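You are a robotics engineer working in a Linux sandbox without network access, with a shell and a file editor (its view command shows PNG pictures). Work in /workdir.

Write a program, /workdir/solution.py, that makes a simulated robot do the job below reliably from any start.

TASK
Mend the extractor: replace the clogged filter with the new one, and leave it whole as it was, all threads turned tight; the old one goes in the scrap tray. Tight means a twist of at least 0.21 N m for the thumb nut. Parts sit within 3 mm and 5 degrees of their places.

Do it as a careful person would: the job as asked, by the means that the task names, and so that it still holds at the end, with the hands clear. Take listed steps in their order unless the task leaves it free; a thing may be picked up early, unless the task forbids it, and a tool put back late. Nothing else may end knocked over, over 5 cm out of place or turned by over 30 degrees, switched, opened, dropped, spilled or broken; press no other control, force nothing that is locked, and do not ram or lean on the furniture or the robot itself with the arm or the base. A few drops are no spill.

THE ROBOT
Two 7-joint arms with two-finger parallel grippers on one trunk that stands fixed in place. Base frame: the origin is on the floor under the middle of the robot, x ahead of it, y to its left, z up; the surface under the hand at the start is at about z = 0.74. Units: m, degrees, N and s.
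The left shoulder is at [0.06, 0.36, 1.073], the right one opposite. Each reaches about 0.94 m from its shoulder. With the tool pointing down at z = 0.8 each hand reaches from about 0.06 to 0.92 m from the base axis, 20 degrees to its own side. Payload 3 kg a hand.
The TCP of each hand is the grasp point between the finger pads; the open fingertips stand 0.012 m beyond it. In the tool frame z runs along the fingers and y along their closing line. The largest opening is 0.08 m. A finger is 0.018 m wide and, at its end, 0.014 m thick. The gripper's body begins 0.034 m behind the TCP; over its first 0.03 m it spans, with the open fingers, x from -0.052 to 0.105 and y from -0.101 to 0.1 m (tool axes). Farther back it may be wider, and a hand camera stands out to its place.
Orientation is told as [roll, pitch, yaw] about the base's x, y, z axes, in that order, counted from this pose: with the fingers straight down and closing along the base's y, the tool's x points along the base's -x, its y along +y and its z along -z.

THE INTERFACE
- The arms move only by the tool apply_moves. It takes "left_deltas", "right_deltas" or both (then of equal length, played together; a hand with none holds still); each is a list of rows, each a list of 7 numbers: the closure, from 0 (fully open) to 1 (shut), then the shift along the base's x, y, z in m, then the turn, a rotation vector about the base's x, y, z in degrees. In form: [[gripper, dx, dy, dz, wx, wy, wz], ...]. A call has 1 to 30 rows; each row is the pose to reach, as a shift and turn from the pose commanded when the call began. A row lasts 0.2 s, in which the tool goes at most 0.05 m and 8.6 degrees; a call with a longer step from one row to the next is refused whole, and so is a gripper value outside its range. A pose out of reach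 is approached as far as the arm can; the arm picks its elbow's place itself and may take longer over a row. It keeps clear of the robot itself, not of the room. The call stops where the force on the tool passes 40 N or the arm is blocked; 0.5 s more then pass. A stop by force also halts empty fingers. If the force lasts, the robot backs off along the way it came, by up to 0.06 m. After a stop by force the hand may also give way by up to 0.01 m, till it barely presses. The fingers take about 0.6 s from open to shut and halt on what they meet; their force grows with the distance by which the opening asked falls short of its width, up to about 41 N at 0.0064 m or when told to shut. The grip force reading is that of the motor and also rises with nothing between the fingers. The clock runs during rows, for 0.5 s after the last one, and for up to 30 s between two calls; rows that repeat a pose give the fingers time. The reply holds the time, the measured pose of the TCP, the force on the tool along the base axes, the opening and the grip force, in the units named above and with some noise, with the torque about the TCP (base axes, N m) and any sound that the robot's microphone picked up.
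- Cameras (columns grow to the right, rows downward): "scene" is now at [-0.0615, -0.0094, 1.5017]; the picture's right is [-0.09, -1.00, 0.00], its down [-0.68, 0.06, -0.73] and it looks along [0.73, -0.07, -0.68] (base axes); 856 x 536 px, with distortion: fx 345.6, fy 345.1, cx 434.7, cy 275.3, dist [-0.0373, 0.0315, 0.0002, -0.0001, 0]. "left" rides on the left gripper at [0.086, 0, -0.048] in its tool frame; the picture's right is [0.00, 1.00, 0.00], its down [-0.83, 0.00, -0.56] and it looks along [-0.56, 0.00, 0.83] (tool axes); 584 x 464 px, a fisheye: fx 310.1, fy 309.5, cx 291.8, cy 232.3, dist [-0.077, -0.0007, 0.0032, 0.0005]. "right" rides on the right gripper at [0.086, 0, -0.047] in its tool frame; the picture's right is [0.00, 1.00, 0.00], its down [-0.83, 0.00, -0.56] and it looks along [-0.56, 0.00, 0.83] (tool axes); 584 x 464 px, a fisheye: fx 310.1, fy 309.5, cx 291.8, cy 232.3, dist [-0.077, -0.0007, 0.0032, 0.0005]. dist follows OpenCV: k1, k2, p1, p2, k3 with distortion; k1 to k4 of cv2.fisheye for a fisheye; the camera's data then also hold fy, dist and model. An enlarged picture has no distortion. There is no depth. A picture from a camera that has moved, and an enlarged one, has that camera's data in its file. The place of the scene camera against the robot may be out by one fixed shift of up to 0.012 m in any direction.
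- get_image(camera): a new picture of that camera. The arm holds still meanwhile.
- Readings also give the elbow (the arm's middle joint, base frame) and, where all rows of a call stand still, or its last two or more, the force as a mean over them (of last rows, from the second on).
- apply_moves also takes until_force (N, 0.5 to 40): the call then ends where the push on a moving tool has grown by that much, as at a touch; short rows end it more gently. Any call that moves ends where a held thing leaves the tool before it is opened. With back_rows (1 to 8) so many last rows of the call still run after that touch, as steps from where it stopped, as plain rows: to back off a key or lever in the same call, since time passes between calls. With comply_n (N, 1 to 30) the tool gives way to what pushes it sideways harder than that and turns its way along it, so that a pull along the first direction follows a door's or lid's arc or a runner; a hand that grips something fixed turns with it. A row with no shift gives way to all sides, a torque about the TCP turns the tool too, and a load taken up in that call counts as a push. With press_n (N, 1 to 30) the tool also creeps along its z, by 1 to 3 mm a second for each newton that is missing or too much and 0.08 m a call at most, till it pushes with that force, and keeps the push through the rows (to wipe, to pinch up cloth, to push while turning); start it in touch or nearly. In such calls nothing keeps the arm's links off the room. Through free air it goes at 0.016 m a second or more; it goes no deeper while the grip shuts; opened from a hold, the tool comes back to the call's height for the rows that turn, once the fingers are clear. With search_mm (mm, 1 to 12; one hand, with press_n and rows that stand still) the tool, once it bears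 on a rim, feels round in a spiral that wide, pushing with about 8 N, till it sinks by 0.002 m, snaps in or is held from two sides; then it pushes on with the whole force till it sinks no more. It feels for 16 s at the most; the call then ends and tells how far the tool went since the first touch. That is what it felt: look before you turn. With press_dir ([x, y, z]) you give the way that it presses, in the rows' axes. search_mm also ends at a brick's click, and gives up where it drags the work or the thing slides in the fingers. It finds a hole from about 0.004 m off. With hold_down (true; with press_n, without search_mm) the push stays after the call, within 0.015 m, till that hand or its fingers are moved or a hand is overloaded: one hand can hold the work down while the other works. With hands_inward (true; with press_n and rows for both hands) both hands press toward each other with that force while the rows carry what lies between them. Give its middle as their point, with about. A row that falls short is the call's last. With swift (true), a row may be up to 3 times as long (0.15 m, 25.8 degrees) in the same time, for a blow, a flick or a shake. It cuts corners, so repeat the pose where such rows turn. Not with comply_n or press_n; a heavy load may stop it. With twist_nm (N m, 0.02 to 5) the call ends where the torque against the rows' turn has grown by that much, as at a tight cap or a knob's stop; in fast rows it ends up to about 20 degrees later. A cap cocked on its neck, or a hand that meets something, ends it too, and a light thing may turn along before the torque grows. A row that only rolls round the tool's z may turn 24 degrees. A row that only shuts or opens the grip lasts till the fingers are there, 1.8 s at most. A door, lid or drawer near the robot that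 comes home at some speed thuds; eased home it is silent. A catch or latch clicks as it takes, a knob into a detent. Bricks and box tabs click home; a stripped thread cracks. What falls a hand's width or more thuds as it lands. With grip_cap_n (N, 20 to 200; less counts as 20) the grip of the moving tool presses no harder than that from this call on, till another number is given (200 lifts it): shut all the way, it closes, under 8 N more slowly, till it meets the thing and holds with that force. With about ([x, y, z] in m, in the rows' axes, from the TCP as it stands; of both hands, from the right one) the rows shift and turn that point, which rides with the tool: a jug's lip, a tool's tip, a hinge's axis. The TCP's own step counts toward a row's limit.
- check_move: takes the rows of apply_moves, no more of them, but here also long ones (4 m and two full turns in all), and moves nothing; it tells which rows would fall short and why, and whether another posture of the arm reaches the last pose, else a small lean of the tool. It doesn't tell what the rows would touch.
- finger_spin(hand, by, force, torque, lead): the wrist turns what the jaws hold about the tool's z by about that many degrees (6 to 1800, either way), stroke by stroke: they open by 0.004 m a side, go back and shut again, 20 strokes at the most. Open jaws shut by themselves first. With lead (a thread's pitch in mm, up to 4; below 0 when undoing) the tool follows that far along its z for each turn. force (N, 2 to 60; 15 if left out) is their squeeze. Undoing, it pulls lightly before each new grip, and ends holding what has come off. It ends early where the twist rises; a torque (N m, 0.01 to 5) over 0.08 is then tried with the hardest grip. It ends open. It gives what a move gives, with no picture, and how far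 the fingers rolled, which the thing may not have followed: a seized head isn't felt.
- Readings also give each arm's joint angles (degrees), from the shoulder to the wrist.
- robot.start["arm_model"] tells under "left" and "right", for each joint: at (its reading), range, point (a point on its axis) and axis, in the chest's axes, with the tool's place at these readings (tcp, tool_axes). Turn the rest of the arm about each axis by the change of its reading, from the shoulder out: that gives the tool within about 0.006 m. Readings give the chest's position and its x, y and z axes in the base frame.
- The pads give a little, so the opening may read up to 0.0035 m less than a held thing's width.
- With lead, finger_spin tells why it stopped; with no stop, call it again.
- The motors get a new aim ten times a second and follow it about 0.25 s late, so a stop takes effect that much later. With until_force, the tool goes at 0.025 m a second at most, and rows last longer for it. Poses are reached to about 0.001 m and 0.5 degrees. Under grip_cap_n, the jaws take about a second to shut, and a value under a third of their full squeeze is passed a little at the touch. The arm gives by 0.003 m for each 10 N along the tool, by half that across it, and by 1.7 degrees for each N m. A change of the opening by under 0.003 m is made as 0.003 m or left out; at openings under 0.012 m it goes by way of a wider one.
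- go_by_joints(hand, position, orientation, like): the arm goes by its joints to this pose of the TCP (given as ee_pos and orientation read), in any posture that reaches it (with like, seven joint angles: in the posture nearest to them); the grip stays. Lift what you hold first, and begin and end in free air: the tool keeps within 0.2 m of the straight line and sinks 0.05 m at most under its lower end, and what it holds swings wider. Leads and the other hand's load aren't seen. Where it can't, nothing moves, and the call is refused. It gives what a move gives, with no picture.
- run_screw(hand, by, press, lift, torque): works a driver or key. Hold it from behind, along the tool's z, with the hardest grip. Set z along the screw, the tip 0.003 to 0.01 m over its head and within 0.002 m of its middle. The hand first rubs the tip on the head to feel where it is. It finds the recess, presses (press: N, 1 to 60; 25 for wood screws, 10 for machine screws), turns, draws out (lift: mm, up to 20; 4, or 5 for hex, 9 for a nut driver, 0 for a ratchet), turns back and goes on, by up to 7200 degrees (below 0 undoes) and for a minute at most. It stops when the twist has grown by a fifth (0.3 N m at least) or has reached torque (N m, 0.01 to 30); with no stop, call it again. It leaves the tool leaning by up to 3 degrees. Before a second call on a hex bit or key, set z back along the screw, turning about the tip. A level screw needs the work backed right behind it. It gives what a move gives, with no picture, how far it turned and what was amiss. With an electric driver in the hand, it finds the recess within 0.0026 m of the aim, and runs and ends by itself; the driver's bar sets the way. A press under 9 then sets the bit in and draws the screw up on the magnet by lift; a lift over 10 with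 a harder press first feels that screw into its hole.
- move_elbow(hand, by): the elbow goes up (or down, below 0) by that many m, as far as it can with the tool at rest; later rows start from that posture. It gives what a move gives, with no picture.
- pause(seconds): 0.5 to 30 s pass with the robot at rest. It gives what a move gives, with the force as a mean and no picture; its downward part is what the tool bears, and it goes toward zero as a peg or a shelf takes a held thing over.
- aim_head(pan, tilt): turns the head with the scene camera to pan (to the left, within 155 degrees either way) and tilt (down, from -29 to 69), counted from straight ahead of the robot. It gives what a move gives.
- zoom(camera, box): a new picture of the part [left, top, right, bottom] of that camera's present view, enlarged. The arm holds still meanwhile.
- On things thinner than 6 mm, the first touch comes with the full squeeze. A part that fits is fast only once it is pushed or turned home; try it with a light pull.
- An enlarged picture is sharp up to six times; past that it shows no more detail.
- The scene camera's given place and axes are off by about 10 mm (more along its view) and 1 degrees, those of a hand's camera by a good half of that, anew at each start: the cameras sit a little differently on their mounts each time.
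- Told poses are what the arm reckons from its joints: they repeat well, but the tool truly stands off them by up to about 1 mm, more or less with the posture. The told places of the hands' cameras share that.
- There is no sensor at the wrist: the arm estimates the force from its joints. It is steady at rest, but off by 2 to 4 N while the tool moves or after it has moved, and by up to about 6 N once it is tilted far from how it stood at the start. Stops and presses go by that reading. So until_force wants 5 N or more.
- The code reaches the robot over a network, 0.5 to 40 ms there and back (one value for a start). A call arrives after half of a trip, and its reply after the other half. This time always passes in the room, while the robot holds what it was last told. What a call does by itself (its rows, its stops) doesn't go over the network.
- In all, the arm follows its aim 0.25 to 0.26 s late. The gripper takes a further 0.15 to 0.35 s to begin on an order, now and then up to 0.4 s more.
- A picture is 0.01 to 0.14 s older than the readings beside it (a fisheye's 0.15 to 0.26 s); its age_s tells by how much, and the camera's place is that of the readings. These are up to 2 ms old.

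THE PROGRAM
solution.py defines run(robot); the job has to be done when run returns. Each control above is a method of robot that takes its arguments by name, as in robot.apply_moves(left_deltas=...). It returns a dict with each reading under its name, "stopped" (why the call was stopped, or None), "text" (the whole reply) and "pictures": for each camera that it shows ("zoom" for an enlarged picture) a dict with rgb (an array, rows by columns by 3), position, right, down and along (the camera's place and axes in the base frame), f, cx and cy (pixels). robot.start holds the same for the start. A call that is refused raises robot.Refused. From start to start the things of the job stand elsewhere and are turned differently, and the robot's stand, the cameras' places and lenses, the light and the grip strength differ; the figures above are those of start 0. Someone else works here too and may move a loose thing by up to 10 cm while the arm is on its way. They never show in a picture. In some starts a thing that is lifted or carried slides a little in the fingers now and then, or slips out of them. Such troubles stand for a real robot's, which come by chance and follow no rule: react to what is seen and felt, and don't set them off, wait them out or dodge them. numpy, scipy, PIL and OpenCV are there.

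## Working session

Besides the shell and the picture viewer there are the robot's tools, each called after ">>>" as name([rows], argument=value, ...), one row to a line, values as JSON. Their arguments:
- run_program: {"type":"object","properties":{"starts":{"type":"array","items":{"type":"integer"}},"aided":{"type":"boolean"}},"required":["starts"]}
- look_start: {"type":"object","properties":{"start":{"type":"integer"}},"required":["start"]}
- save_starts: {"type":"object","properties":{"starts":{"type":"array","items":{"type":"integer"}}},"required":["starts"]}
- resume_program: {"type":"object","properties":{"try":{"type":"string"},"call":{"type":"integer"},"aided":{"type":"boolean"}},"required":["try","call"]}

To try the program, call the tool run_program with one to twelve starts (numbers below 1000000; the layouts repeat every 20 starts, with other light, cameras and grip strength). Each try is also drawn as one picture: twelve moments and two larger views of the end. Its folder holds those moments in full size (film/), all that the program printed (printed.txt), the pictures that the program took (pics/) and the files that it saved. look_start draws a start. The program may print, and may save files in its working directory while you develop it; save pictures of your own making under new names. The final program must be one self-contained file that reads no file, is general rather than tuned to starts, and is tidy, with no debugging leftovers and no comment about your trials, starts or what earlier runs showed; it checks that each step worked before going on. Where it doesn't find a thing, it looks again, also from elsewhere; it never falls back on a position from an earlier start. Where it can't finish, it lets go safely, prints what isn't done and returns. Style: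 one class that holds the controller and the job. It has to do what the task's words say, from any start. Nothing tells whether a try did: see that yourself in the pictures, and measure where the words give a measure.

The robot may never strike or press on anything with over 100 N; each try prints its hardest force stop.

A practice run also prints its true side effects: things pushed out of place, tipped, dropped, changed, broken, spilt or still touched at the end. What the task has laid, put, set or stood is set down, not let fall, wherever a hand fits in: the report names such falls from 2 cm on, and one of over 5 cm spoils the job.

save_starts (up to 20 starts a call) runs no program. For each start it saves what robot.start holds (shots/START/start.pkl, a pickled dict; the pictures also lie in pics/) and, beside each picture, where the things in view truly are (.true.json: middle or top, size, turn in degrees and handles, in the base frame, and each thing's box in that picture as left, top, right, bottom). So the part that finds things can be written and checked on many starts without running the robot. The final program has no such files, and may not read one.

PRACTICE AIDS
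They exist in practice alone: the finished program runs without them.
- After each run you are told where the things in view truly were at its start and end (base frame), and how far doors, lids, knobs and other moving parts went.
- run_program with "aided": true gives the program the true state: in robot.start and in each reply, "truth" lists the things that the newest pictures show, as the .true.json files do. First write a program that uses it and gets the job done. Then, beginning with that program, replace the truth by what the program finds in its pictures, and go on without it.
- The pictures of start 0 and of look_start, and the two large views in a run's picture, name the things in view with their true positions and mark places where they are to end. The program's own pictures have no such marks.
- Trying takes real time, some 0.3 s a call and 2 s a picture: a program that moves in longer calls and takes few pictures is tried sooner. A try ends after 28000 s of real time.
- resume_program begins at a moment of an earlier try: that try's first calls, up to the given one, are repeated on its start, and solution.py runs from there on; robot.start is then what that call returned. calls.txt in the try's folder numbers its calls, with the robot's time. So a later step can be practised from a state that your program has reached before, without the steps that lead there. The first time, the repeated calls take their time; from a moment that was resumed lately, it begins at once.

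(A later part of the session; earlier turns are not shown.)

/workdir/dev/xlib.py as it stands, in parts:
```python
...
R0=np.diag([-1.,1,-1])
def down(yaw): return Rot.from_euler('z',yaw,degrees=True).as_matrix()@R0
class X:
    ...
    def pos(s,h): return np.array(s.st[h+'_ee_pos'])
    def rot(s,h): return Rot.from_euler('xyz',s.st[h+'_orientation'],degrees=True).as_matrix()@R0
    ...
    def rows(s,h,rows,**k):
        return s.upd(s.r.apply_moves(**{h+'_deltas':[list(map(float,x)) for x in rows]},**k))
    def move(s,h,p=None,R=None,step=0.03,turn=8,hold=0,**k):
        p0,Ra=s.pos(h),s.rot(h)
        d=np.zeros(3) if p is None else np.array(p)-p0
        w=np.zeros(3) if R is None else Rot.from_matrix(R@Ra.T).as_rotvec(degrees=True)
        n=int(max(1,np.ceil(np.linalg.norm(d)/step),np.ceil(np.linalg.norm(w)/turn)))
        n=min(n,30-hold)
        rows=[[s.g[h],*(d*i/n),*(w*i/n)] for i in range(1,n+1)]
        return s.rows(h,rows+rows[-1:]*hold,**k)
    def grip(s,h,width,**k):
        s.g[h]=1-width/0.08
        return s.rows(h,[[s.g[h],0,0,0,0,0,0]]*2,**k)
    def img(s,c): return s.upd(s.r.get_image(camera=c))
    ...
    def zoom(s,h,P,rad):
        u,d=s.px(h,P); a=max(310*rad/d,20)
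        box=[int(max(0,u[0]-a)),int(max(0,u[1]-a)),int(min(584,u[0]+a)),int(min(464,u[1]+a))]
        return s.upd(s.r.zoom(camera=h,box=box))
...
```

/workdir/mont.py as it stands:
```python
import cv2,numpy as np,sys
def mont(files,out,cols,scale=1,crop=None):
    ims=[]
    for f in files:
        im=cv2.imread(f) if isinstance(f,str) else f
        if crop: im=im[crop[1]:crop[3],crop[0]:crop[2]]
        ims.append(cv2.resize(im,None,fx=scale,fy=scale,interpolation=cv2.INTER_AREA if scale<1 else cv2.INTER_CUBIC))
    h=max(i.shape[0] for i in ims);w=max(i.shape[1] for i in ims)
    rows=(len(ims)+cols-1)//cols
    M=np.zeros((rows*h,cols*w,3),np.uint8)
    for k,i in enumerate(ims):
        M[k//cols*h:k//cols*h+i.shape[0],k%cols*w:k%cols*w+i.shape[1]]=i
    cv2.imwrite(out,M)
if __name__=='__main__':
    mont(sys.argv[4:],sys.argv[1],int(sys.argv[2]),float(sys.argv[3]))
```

View /workdir/pics/m1.png

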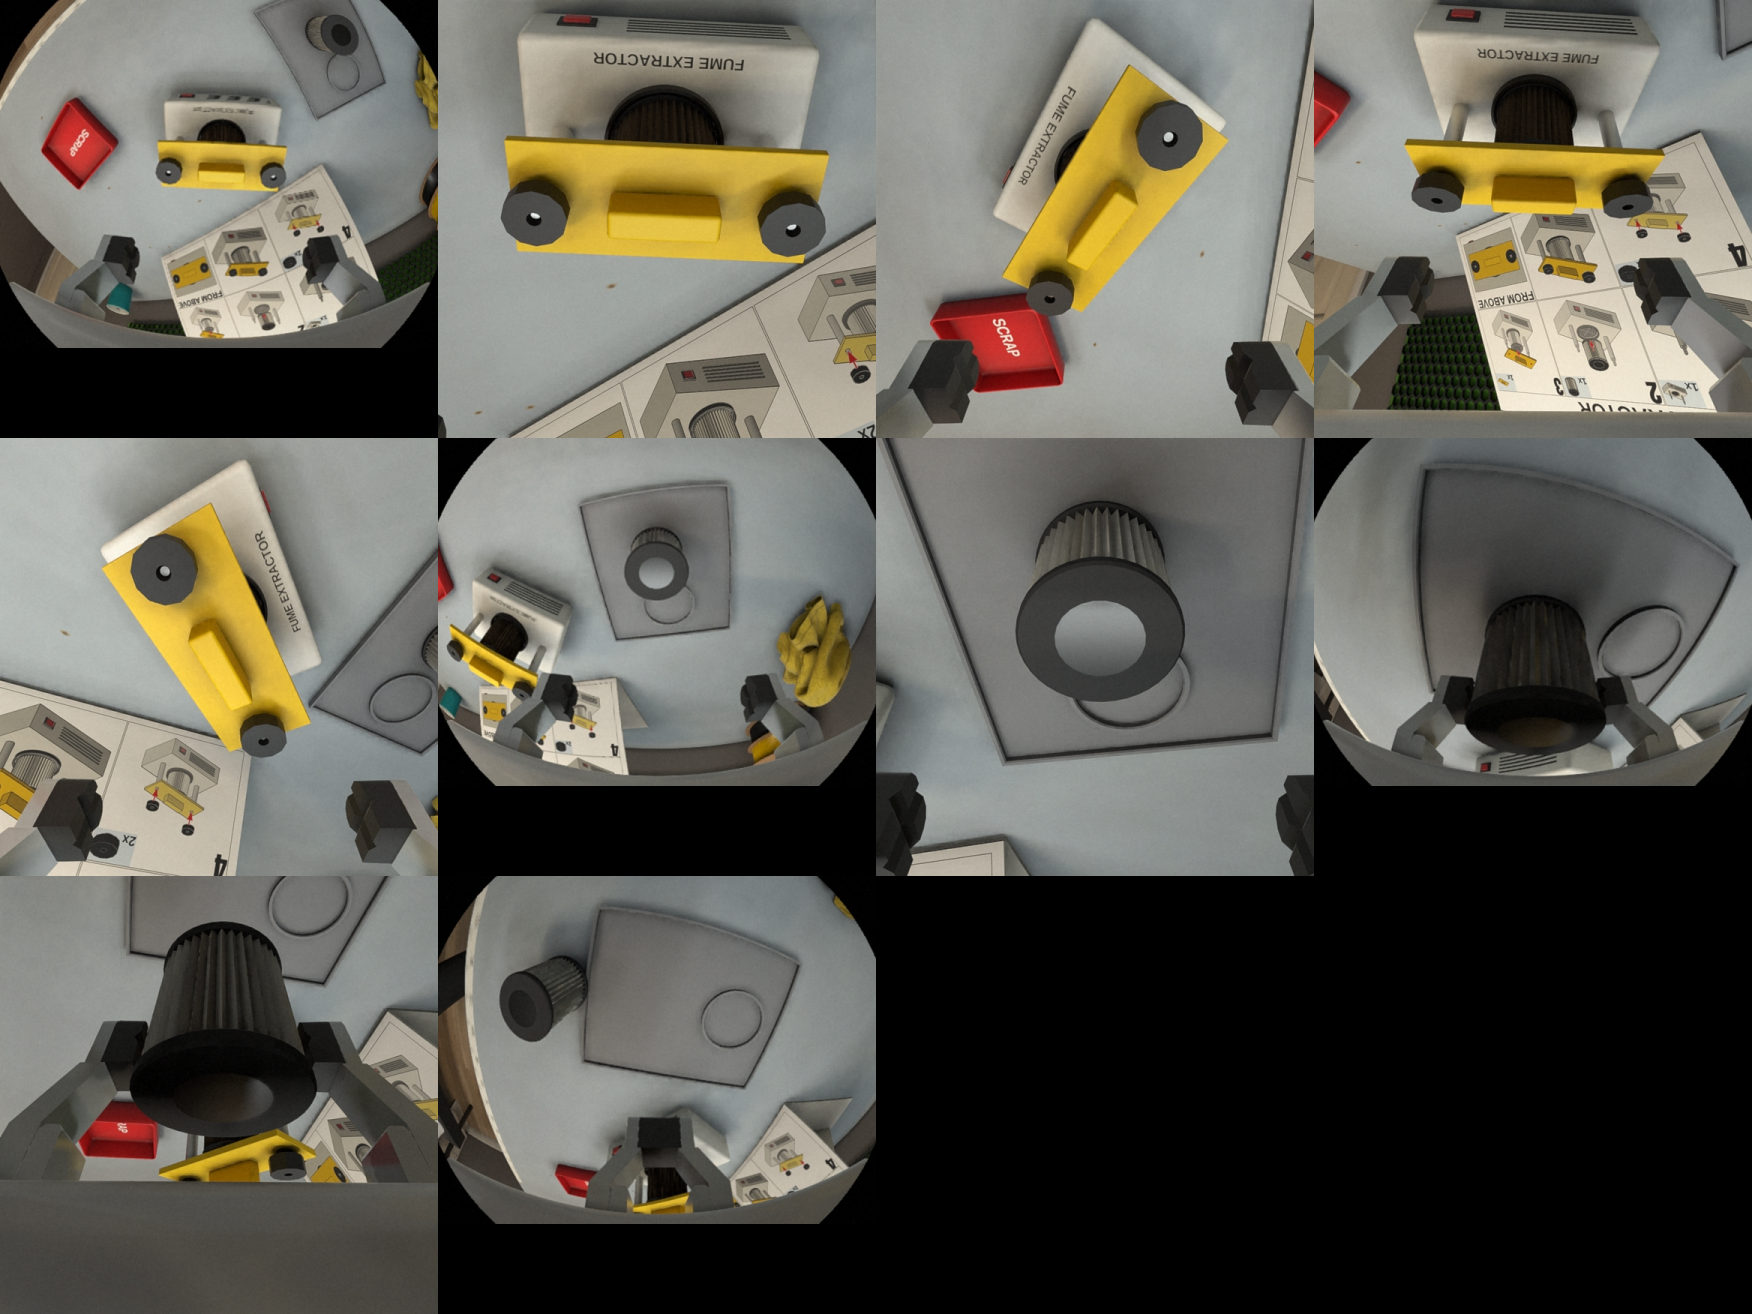

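View /workdir/pics/m2.png

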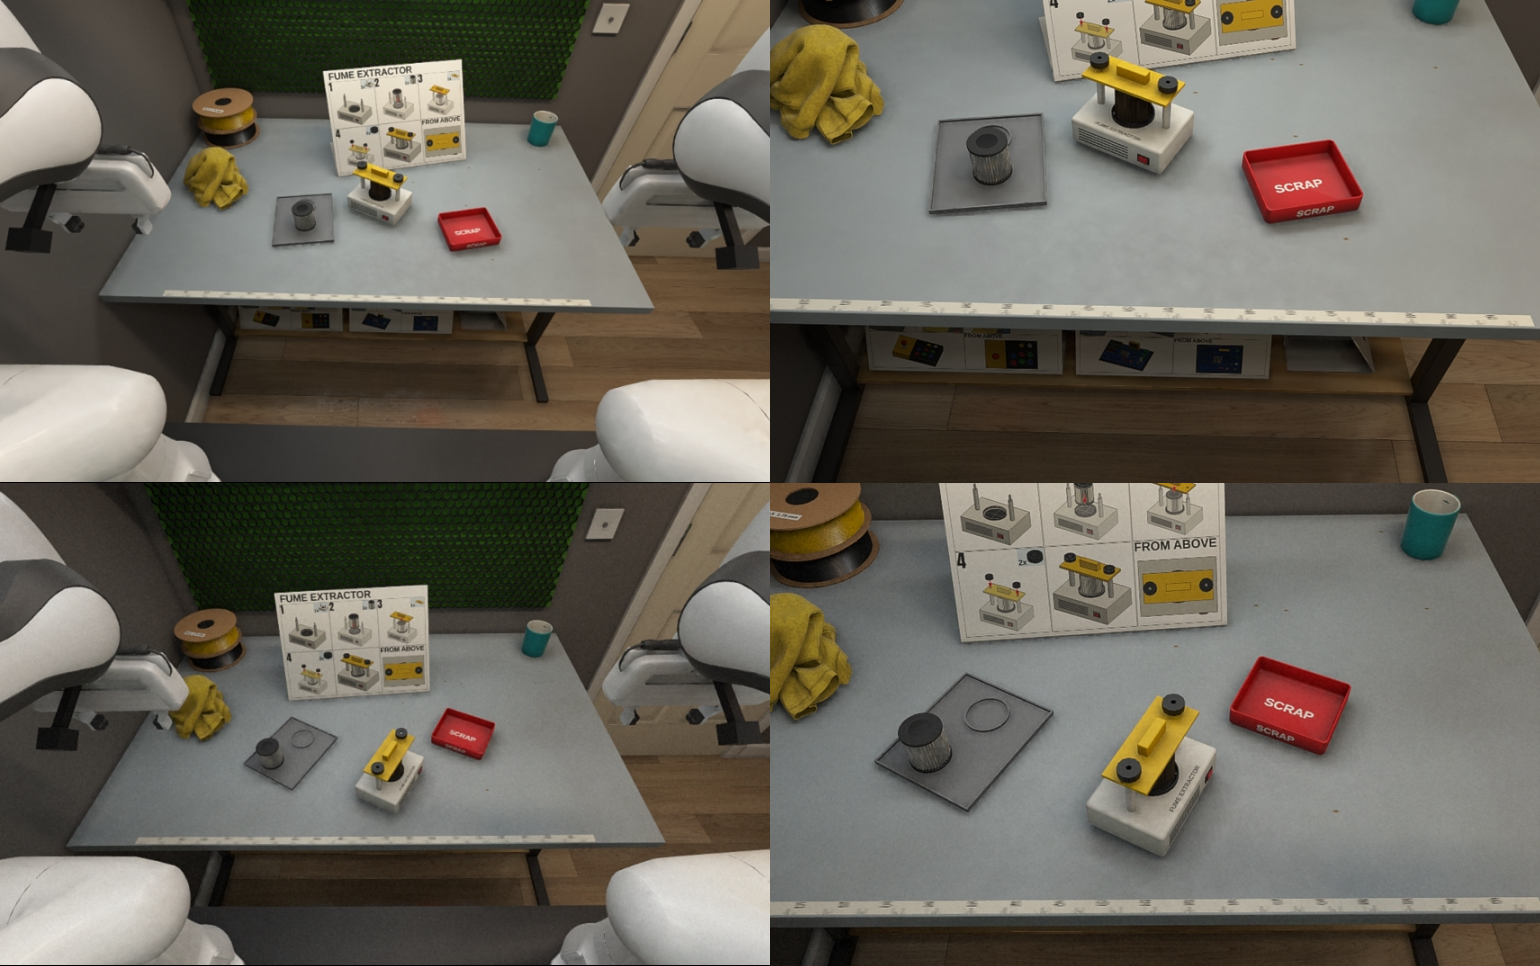

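```bash
cd /workdir; cat > dev/e5.py <<'E'
def run(robot):
    x=X(robot); LOG=[]
    up=x.upd
    def upd(r):
        up(r); LOG.append(dict(tag=x.tag,**r)); return r
    x.upd=upd; x.tag='rest'
    try: body(x,robot)
    finally: pickle.dump(LOG,open('log.pkl','wb'))
def tilted(yaw,tilt): return Rot.from_euler('z',yaw,degrees=True).as_matrix()@Rot.from_euler('y',-tilt,degrees=True).as_matrix()@R0
def body(x,robot):
    h='left'
    x.move('right',[0.3,-0.4,1.12],step=0.045)
    e=x.truth['fume extractor']; c=np.array(e['centre']); yaw=e['yaw']
    u=np.array([np.cos(np.radians(yaw)),np.sin(np.radians(yaw)),0])
    go=1-0.037/0.08
    def roll(g,a,b,z=0,k=4): return [[g,0,0,z,0,0,a+(b-a)*i/k] for i in range(1,k+1)]
    for sgn,park in((-1,[0.46,0.22]),(1,[0.46,0.14])):
        e=x.truth['fume extractor']; c=np.array(e['centre'])
        n=c+sgn*0.055*u; n[2]=0.868
        x.tag='goto'; x.g[h]=go
        x.move(h,[*x.pos(h)[:2],max(x.pos(h)[2],0.92)],step=0.045)
        x.move(h,n+[0,0,0.04],down(yaw-45),step=0.045); x.move(h,n,down(yaw-45),step=0.02); x.move(h,n,down(yaw-45))
        aim=x.pos(h); x.tag='shut'; x.rows(h,[[1,0,0,0,0,0,0]])
        for i in range(26):
            pa,ya=x.pos(h),x.rot(h)[:,1]
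            x.tag='turn'; x.rows(h,roll(1,0,90))
            pb,yb=x.pos(h),x.rot(h)[:,1]
            if i in(0,12,22,25): x.tag='strokepic'; x.zoom(h,x.pos(h),0.03)
            if i==25: break
            cen=np.linalg.solve([ya[:2],yb[:2]],[ya[:2]@pa[:2],yb[:2]@pb[:2]])
            d=np.r_[0.8*(cen-aim[:2]),0.00025]; aim=aim+d
            x.tag='shut'; x.rows(h,[[go,0,0,0,0,0,0]]+roll(go,0,-90)+[[go,*d,0,0,-90],[1,*d,0,0,-90]])
        x.tag='pull'; x.rows(h,[[1,0,0,0.002,0,0,0],[1,0,0,0.004,0,0,0]])
        x.tag='lift'; x.rows(h,[[1,0,0,0.004,0,0,0],[1,0,0,0.03,0,0,0]]); x.zoom(h,x.pos(h),0.03)
        x.tag='park'
        x.move(h,[*park,0.9],down(-20),step=0.045); x.move(h,[*park,0.765],step=0.045); x.zoom(h,x.pos(h),0.03)
        x.move(h,[*park,0.75],step=0.003,until_force=6); x.grip(h,0.05)
        x.move(h,[*park,0.82],step=0.045,hold=1); x.zoom(h,[*park,0.75],0.04)
    x.tag='cover'
    c=np.array(x.truth['filter cover']['centre']); yaw=x.truth['filter cover']['yaw']; c[2]=0.868
    x.move(h,[*park,0.94],step=0.045); x.move(h,c+[0,0,0.07],down(yaw),step=0.045,hold=1); x.zoom(h,c,0.08)
    x.move(h,c,down(yaw),step=0.02); x.move(h,c,down(yaw)); x.grip(h,0); x.img(h)
    x.move(h,c+[0,0,0.03],step=0.006); x.img(h); x.upd(robot.zoom(camera=h,box=[160,130,424,430]))
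    x.move(h,[0.45,0.0,0.9],step=0.045);x.move(h,[0.45,0.0,0.77],step=0.045); x.move(h,[0.45,0,0.755],step=0.003,until_force=6); x.grip(h,0.08)
    x.move(h,[0.45,0.0,0.85],step=0.045,hold=1); x.zoom(h,[0.45,0,0.75],0.08)
    x.tag='filter'
    x.move(h,[0.45,0.0,0.94],step=0.045); x.move(h,c+[0,0,0.07],down(yaw+45),step=0.045,hold=1); x.zoom(h,c-[0,0,0.04],0.09)
    f=np.array(x.truth['clogged filter']['centre']); f[2]=0.841
    x.move(h,f,step=0.02); x.grip(h,0); x.move(h,f+[0,0,0.1])
    x.move(h,[0.5,0.15,1.0],tilted(-70,75),step=0.045); x.tag='under'
    x.move('right',[0.5,-0.1,1.0],tilted(90,40),step=0.045,hold=1); x.img('right'); x.move('right',[0.3,-0.4,1.12],down(0),step=0.045)
    x.tag='scrap'
    x.move(h,[0.63,-0.15,0.9],down(-40),step=0.045); x.move(h,[0.63,-0.15,0.81],step=0.045); x.move(h,[0.63,-0.15,0.79],step=0.003,until_force=6); x.grip(h,0.08)
    x.move(h,[0.6,-0.12,0.93],step=0.045,hold=1); x.zoom(h,[0.63,-0.16,0.77],0.09)
    x.tag='open'; c[2]=0.853
    for yw,hh,back,tilt in((0,0.1,0.03,0),(-90,0.08,0.0,0),(-20,0.05,0.06,25),(50,0.08,0.0,0)):
        v=np.array([np.cos(np.radians(yw)),np.sin(np.radians(yw)),0])
        x.move(h,c+[0,0,hh]-back*v,tilted(yw,tilt),step=0.04,hold=1)
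        x.zoom(h,c-[0,0,0.04],0.1)
        if yw in(0,-20): x.zoom(h,c+0.055*u,0.02)
    x.move(h,[0.3,0.4,1.12],down(0),step=0.045); x.img('scene'); x.upd(robot.zoom(camera='scene',box=[280,200,560,380]))
E
cat dev/xlib.py dev/e5.py > solution.py
```

```text
(no output)
```

>>> run_program(starts=[3], aided=true)

```text
start 3: the program ran to its end; ended at 317 s after 186 calls; force stops 0; side effects: none; picture: runs/007_start3/film.png
truly, at the start (base frame, m): fume extractor middle [0.639, 0.093, 0.802], turned -95.0 degrees; new filter middle [0.619, 0.333, 0.775], turned 31.0 degrees; filter cover middle [0.639, 0.093, 0.86], turned -95.0 degrees; thumb nut middle [0.643, 0.148, 0.861], turned -95.0 degrees; thumb nut middle [0.635, 0.038, 0.861], turned -95.0 degrees; clogged filter middle [0.639, 0.093, 0.818], turned -95.0 degrees; scrap tray inside top [0.636, -0.172, 0.744], turned -84.0 degrees; scrap tray middle [0.636, -0.172, 0.755], turned -84.0 degrees; spares tray middle [0.641, 0.312, 0.744], turned -82.0 degrees
truly, at the end (base frame, m):
```

```bash
cd /workdir; cat > dev/a5.py <<'E'
import pickle,glob,numpy as np,sys
sys.path.insert(0,'.')
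from mont import mont
L=pickle.load(open('runs/007_start3/log.pkl','rb'))
k=0
for i,r in enumerate(L):
    if r['stopped']: print(i+1,r['tag'],r['t'],r['left_ee_pos'],r['stopped'][:80])
    if r['tag'] in('turn','pull'):
        k+=1
        if k%4==1 or r['tag']=='pull':
            print(i+1,r['tag'],r['t'],r['left_ee_pos'],r['left_wrist_force'],r['left_gripper_width'],[(t['centre'],t['yaw']) for t in r['truth'] if t['name'] in('fume extractor',)],[t['centre'][2] for t in r['truth'] if t['name']=='thumb nut'],r['left_joint angles'][:3])
ims=[(i+1,r['tag'],p['rgb'][:,:,::-1].copy()) for i,r in enumerate(L) for p in r['pictures'].values()]
print([(k,i,t) for k,(i,t,_) in enumerate(ims)], L[-3]['t'])
mont([i[2] for i in ims[12:24]],'pics/m1.png',4,0.7)
mont([i[2] for i in ims[24:28]],'pics/m2.png',2,1)
E
python3 dev/a5.py
```

```text
7 turn 12.2 [0.643, 0.1487, 0.8682] [-3.2, 2.4, 0.6] 0.0265 [([0.639, 0.093, 0.802], -95.0)] [0.861, 0.861] [27.1, 28.1, -7.5]
16 turn 31.2 [0.6434, 0.1481, 0.8688] [0.2, -1.2, -1.0] 0.0265 [([0.639, 0.093, 0.802], -94.0)] [0.862, 0.861] [25.0, 28.0, -5.3]
24 turn 48.3 [0.6433, 0.1484, 0.8694] [1.9, -0.9, -0.4] 0.0265 [([0.639, 0.094, 0.802], -94.0)] [0.863, 0.861] [26.3, 28.0, -6.7]
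32 turn 65.8 [0.6434, 0.1486, 0.8708] [-0.1, 0.3, 2.3] 0.0265 [([0.639, 0.094, 0.802], -94.0)] [0.864, 0.861] [25.4, 27.8, -5.8]
41 turn 84.1 [0.6435, 0.1486, 0.871] [0.9, -0.3, 0.1] 0.0265 [([0.639, 0.094, 0.802], -94.0)] [0.865, 0.861] [25.1, 27.7, -5.5]
49 turn 101.1 [0.6438, 0.1485, 0.8719] [1.9, -0.3, -0.8] 0.0265 [([0.639, 0.094, 0.802], -94.0)] [0.866, 0.861] [25.5, 27.7, -5.8]
58 turn 118.3 [0.6436, 0.149, 0.8726] [0.4, -0.3, 0.2] 0.0265 [([0.64, 0.094, 0.802], -94.0)] [0.867, 0.861] [25.1, 27.6, -5.5]
62 pull 123.7 [0.6436, 0.1492, 0.8762] [0.4, 0.8, 0.0] 0.0265 [([0.64, 0.094, 0.802], -94.0)] [0.871, 0.861] [24.7, 27.3, -5.1]
68 park 128.9 [0.4603, 0.2192, 0.7619] stopped in row 3 (left hand): the force on the tool changed by as much as was as
80 turn 144.9 [0.6353, 0.0394, 0.8682] [1.1, -0.6, 0.1] 0.0265 [([0.64, 0.094, 0.802], -94.0)] [0.747, 0.861] [39.8, 33.9, -11.8]
88 turn 162.0 [0.6355, 0.0387, 0.8689] [1.0, -2.3, -0.2] 0.0265 [([0.639, 0.094, 0.802], -94.0)] [0.747, 0.862] [39.5, 33.9, -11.4]
96 turn 180.4 [0.6353, 0.0382, 0.8697] [0.6, -0.3, -0.1] 0.0265 [([0.639, 0.093, 0.802], -94.0)] [0.747, 0.863] [40.1, 33.8, -12.0]
105 turn 198.5 [0.6355, 0.0372, 0.8703] [0.8, -0.5, 0.7] 0.0265 [([0.638, 0.092, 0.802], -93.0)] [0.747, 0.864] [39.8, 33.9, -11.7]
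113 turn 215.2 [0.635, 0.037, 0.8713] [-0.8, -0.9, 0.9] 0.0265 [([0.638, 0.092, 0.802], -93.0)] [0.747, 0.865] [39.9, 33.8, -11.8]
121 turn 233.5 [0.635, 0.0372, 0.8724] [-0.2, -0.5, 2.5] 0.0265 [([0.638, 0.092, 0.802], -93.0)] [0.747, 0.866] [39.9, 33.7, -11.8]
130 turn 250.6 [0.6351, 0.0373, 0.8727] [-0.5, -0.6, 0.8] 0.0265 [([0.638, 0.092, 0.802], -93.0)] [0.747, 0.867] [39.1, 33.5, -10.8]
132 pull 251.6 [0.6349, 0.0373, 0.8766] [0.3, -0.5, -1.3] 0.0265 [([0.638, 0.092, 0.802], -93.0)] [0.747, 0.871] [39.0, 33.1, -10.8]
138 park 256.1 [0.4609, 0.1401, 0.767] stopped in row 2 (left hand): the force on the tool changed by as much as was as
154 cover 271.9 [0.4508, -0.0007, 0.7653] stopped in row 5 (left hand): the force on the tool changed by as much as was as
170 scrap 298.9 [0.6308, -0.1503, 0.7986] stopped in row 6 (left hand): the force on the tool changed by as much as was as
[(0, 8, 'strokepic'), (1, 33, 'strokepic'), (2, 54, 'strokepic'), (3, 61, 'strokepic'), (4, 64, 'lift'), (5, 67, 'park'), (6, 71, 'park'), (7, 78, 'strokepic'), (8, 103, 'strokepic'), (9, 124, 'strokepic'), (10, 131, 'strokepic'), (11, 134, 'lift'), (12, 137, 'park'), (13, 141, 'park'), (14, 144, 'cover'), (15, 148, 'cover'), (16, 150, 'cover'), (17, 151, 'cover'), (18, 157, 'cover'), (19, 160, 'filter'), (20, 166, 'under'), (21, 173, 'scrap'), (22, 175, 'open'), (23, 176, 'open'), (24, 178, 'open'), (25, 180, 'open'), (26, 181, 'open'), (27, 183, 'open'), (28, 185, 'open'), (29, 186, 'open')] 316.5
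```

View /workdir/pics/m1.png

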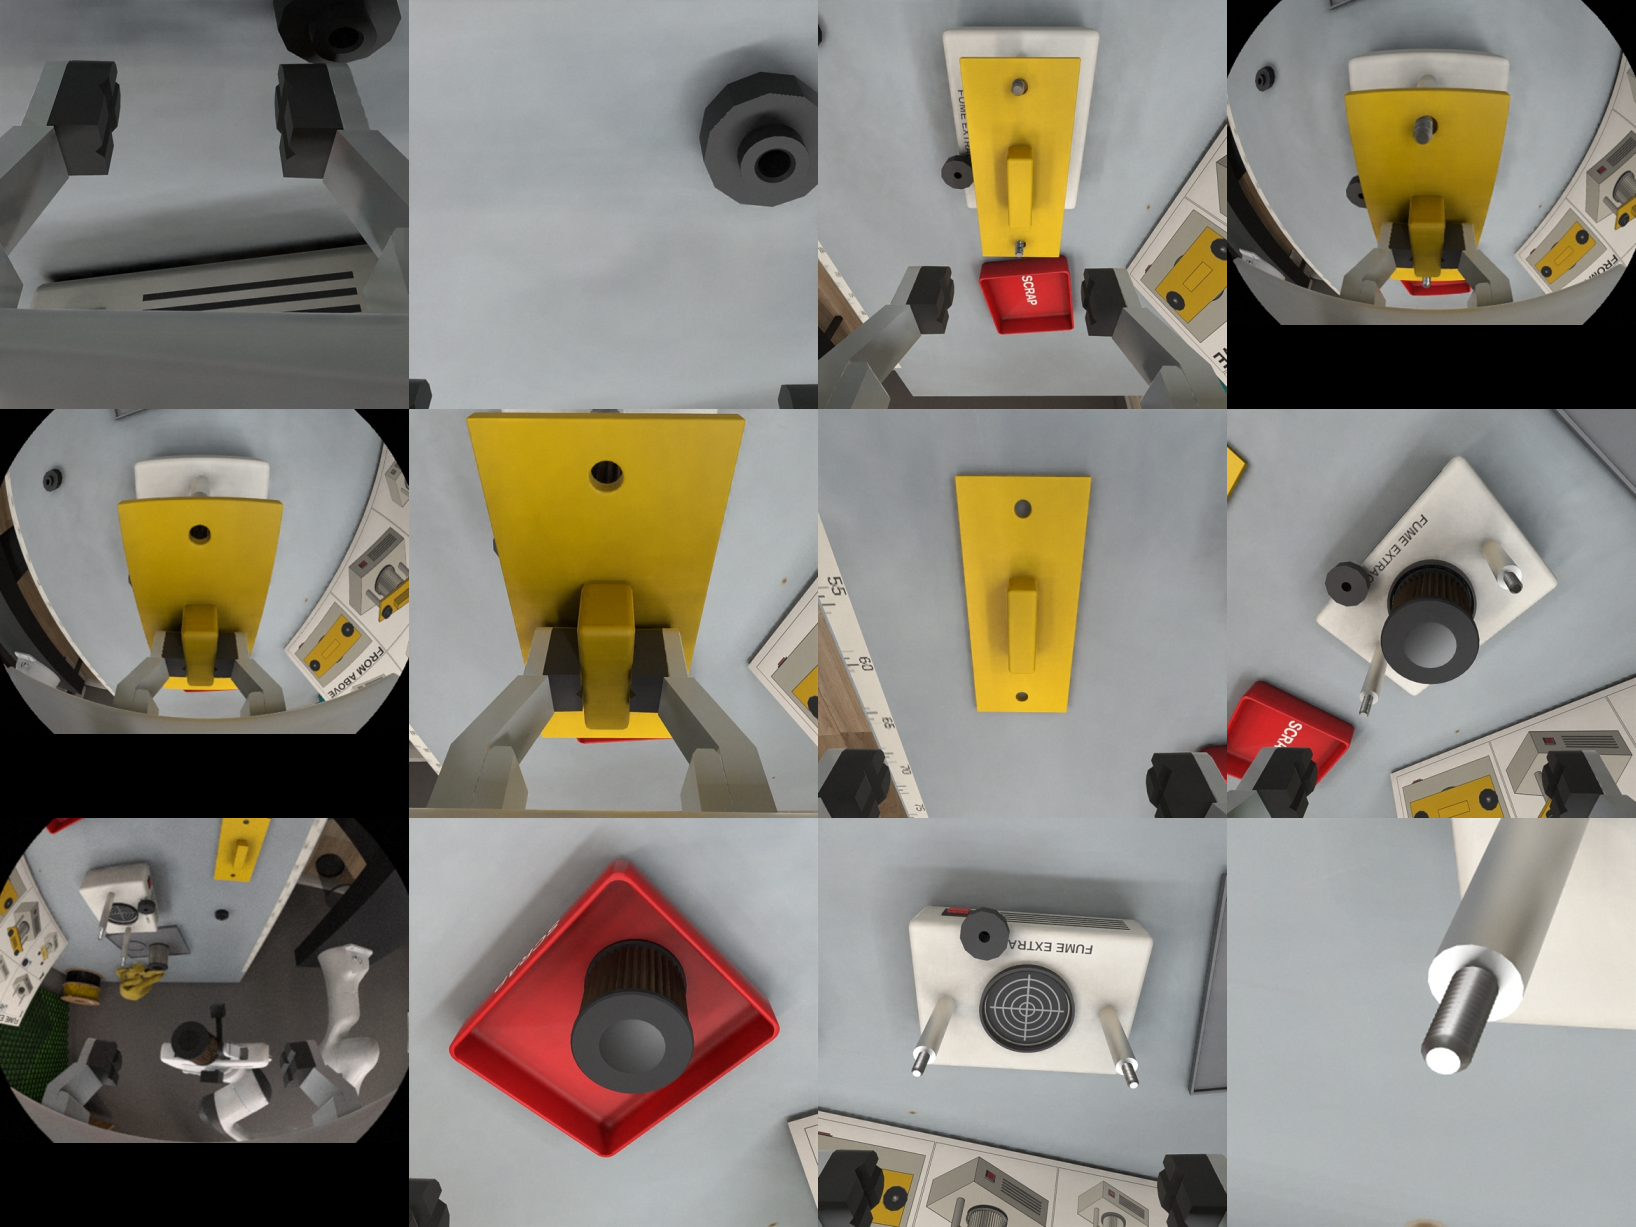

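View /workdir/pics/m2.png

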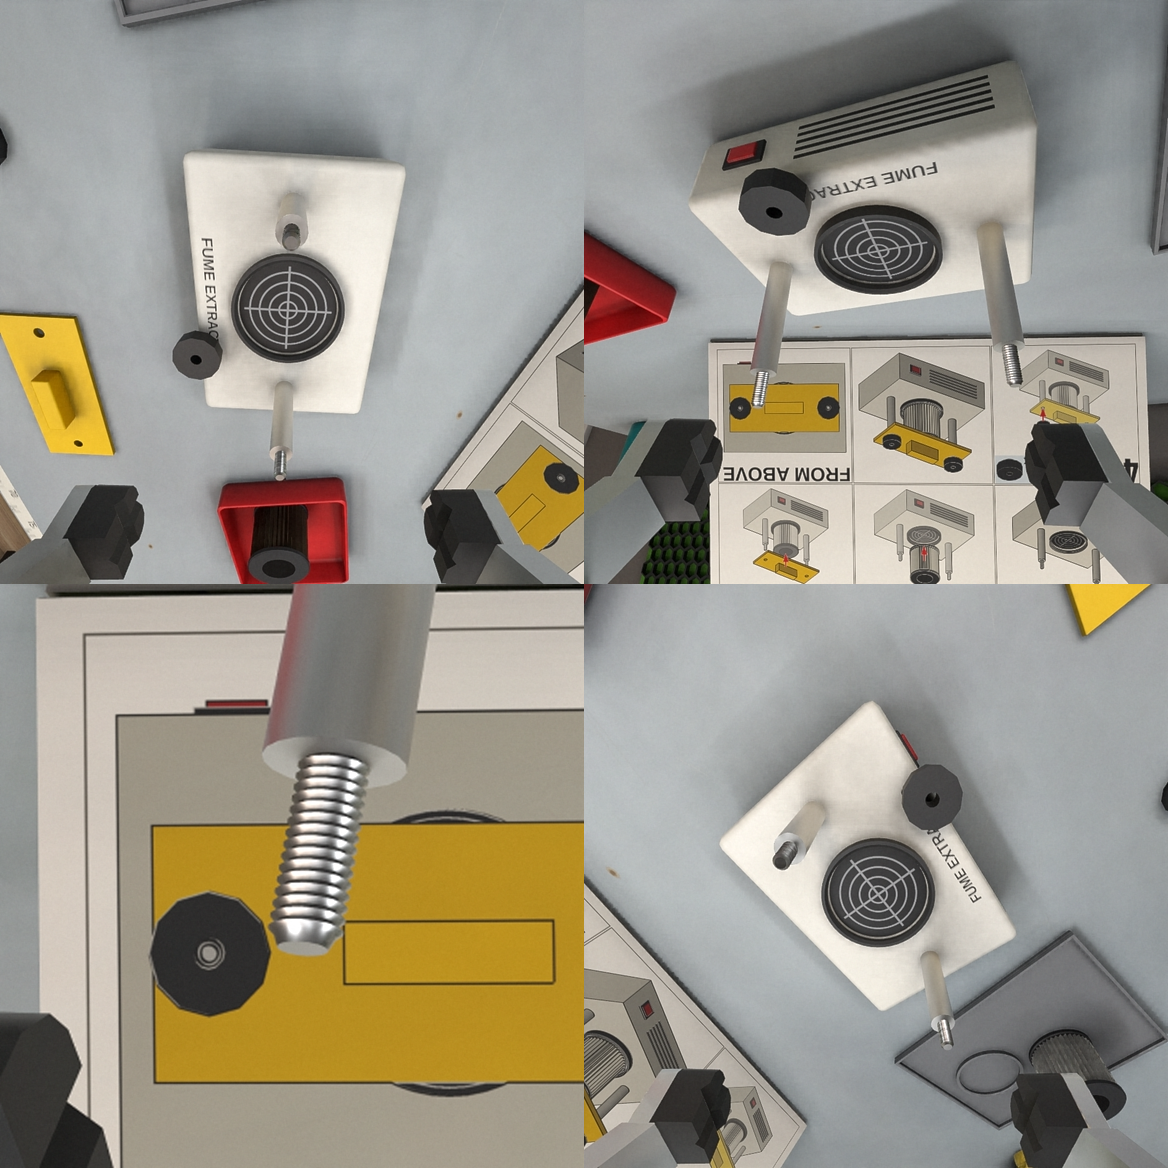

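```bash
cd /workdir; python3 - <<'E'
import pickle,cv2
from mont import mont
L=pickle.load(open('runs/007_start3/log.pkl','rb'))
for i in (65,66,68,69,135,136,138,139,147,153,154,155,162,169,170):
    r=L[i-1]; print(i,r['t'],r['left_ee_pos'],r['left_wrist_force'],r['left_gripper_width'],[(t['centre'],t['tilt']) for t in r['truth'] if t['name'] in('thumb nut','filter cover')])
ims=[p['rgb'][:,:,::-1].copy() for i,r in enumerate(L) for p in r['pictures'].values()]
u=cv2.resize(ims[20][260:380,220:340],None,fx=4.8,fy=4.8,interpolation=cv2.INTER_CUBIC)
mont([cv2.convertScaleAbs(u,alpha=2.2),ims[3],ims[4]],'pics/m1.png',3,0.75)
E
```

```text
65 126.4 [0.4596, 0.2203, 0.9008] [-0.1, -0.6, 0.6] 0.0365 [([0.64, 0.094, 0.86], 0), ([0.461, 0.178, 0.747], 180), ([0.635, 0.039, 0.861], 0)]
66 127.7 [0.4602, 0.2193, 0.7649] [0.7, 0.4, -0.1] 0.0365 [([0.64, 0.094, 0.86], 0), ([0.461, 0.178, 0.747], 180), ([0.635, 0.039, 0.861], 0)]
68 128.9 [0.4603, 0.2192, 0.7619] [1.4, 0.1, 0.2] 0.0365 [([0.64, 0.094, 0.86], 0), ([0.461, 0.178, 0.747], 180), ([0.635, 0.039, 0.861], 0)]
69 130.2 [0.4603, 0.2191, 0.7619] [1.4, -0.2, 0.9] 0.0504 [([0.64, 0.094, 0.86], 0), ([0.461, 0.175, 0.747], 180), ([0.635, 0.039, 0.861], 0)]
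135 254.0 [0.4594, 0.1395, 0.8998] [1.5, -0.4, 0.5] 0.0365 [([0.639, 0.091, 0.86], 0), ([0.461, 0.175, 0.747], 180), ([0.584, 0.067, 0.795], 0)]
136 255.2 [0.4609, 0.1401, 0.7668] [-1.2, -0.8, 5.2] 0.0363 [([0.639, 0.091, 0.86], 0), ([0.462, 0.174, 0.747], 180), ([0.584, 0.067, 0.795], 0)]
138 256.1 [0.4609, 0.1401, 0.767] [1.0, -1.2, 1.0] 0.0365 [([0.639, 0.091, 0.86], 0), ([0.463, 0.174, 0.747], 180), ([0.584, 0.067, 0.795], 0)]
139 257.5 [0.4609, 0.1401, 0.767] [1.2, -1.0, -0.7] 0.0504 [([0.639, 0.091, 0.86], 0), ([0.463, 0.174, 0.747], 180), ([0.584, 0.067, 0.795], 0)]
147 266.1 [0.6387, 0.0915, 0.8673] [-0.1, -1.9, 0.6] 0.0132 []
153 270.5 [0.4505, -0.0003, 0.7703] [0.8, 0.1, 0.4] 0.013 []
154 271.9 [0.4508, -0.0007, 0.7653] [-0.4, 0.4, 0.7] 0.013 []
155 273.6 [0.4505, -0.0, 0.7652] [1.1, -0.6, 0.2] 0.08 []
162 281.0 [0.6378, 0.091, 0.8415] [0.3, -0.3, 1.0] 0.055 []
169 297.1 [0.6304, -0.15, 0.8095] [1.8, 0.4, -0.5] 0.0544 []
170 298.9 [0.6308, -0.1503, 0.7986] [0.7, 0.4, 0.6] 0.0544 []
```

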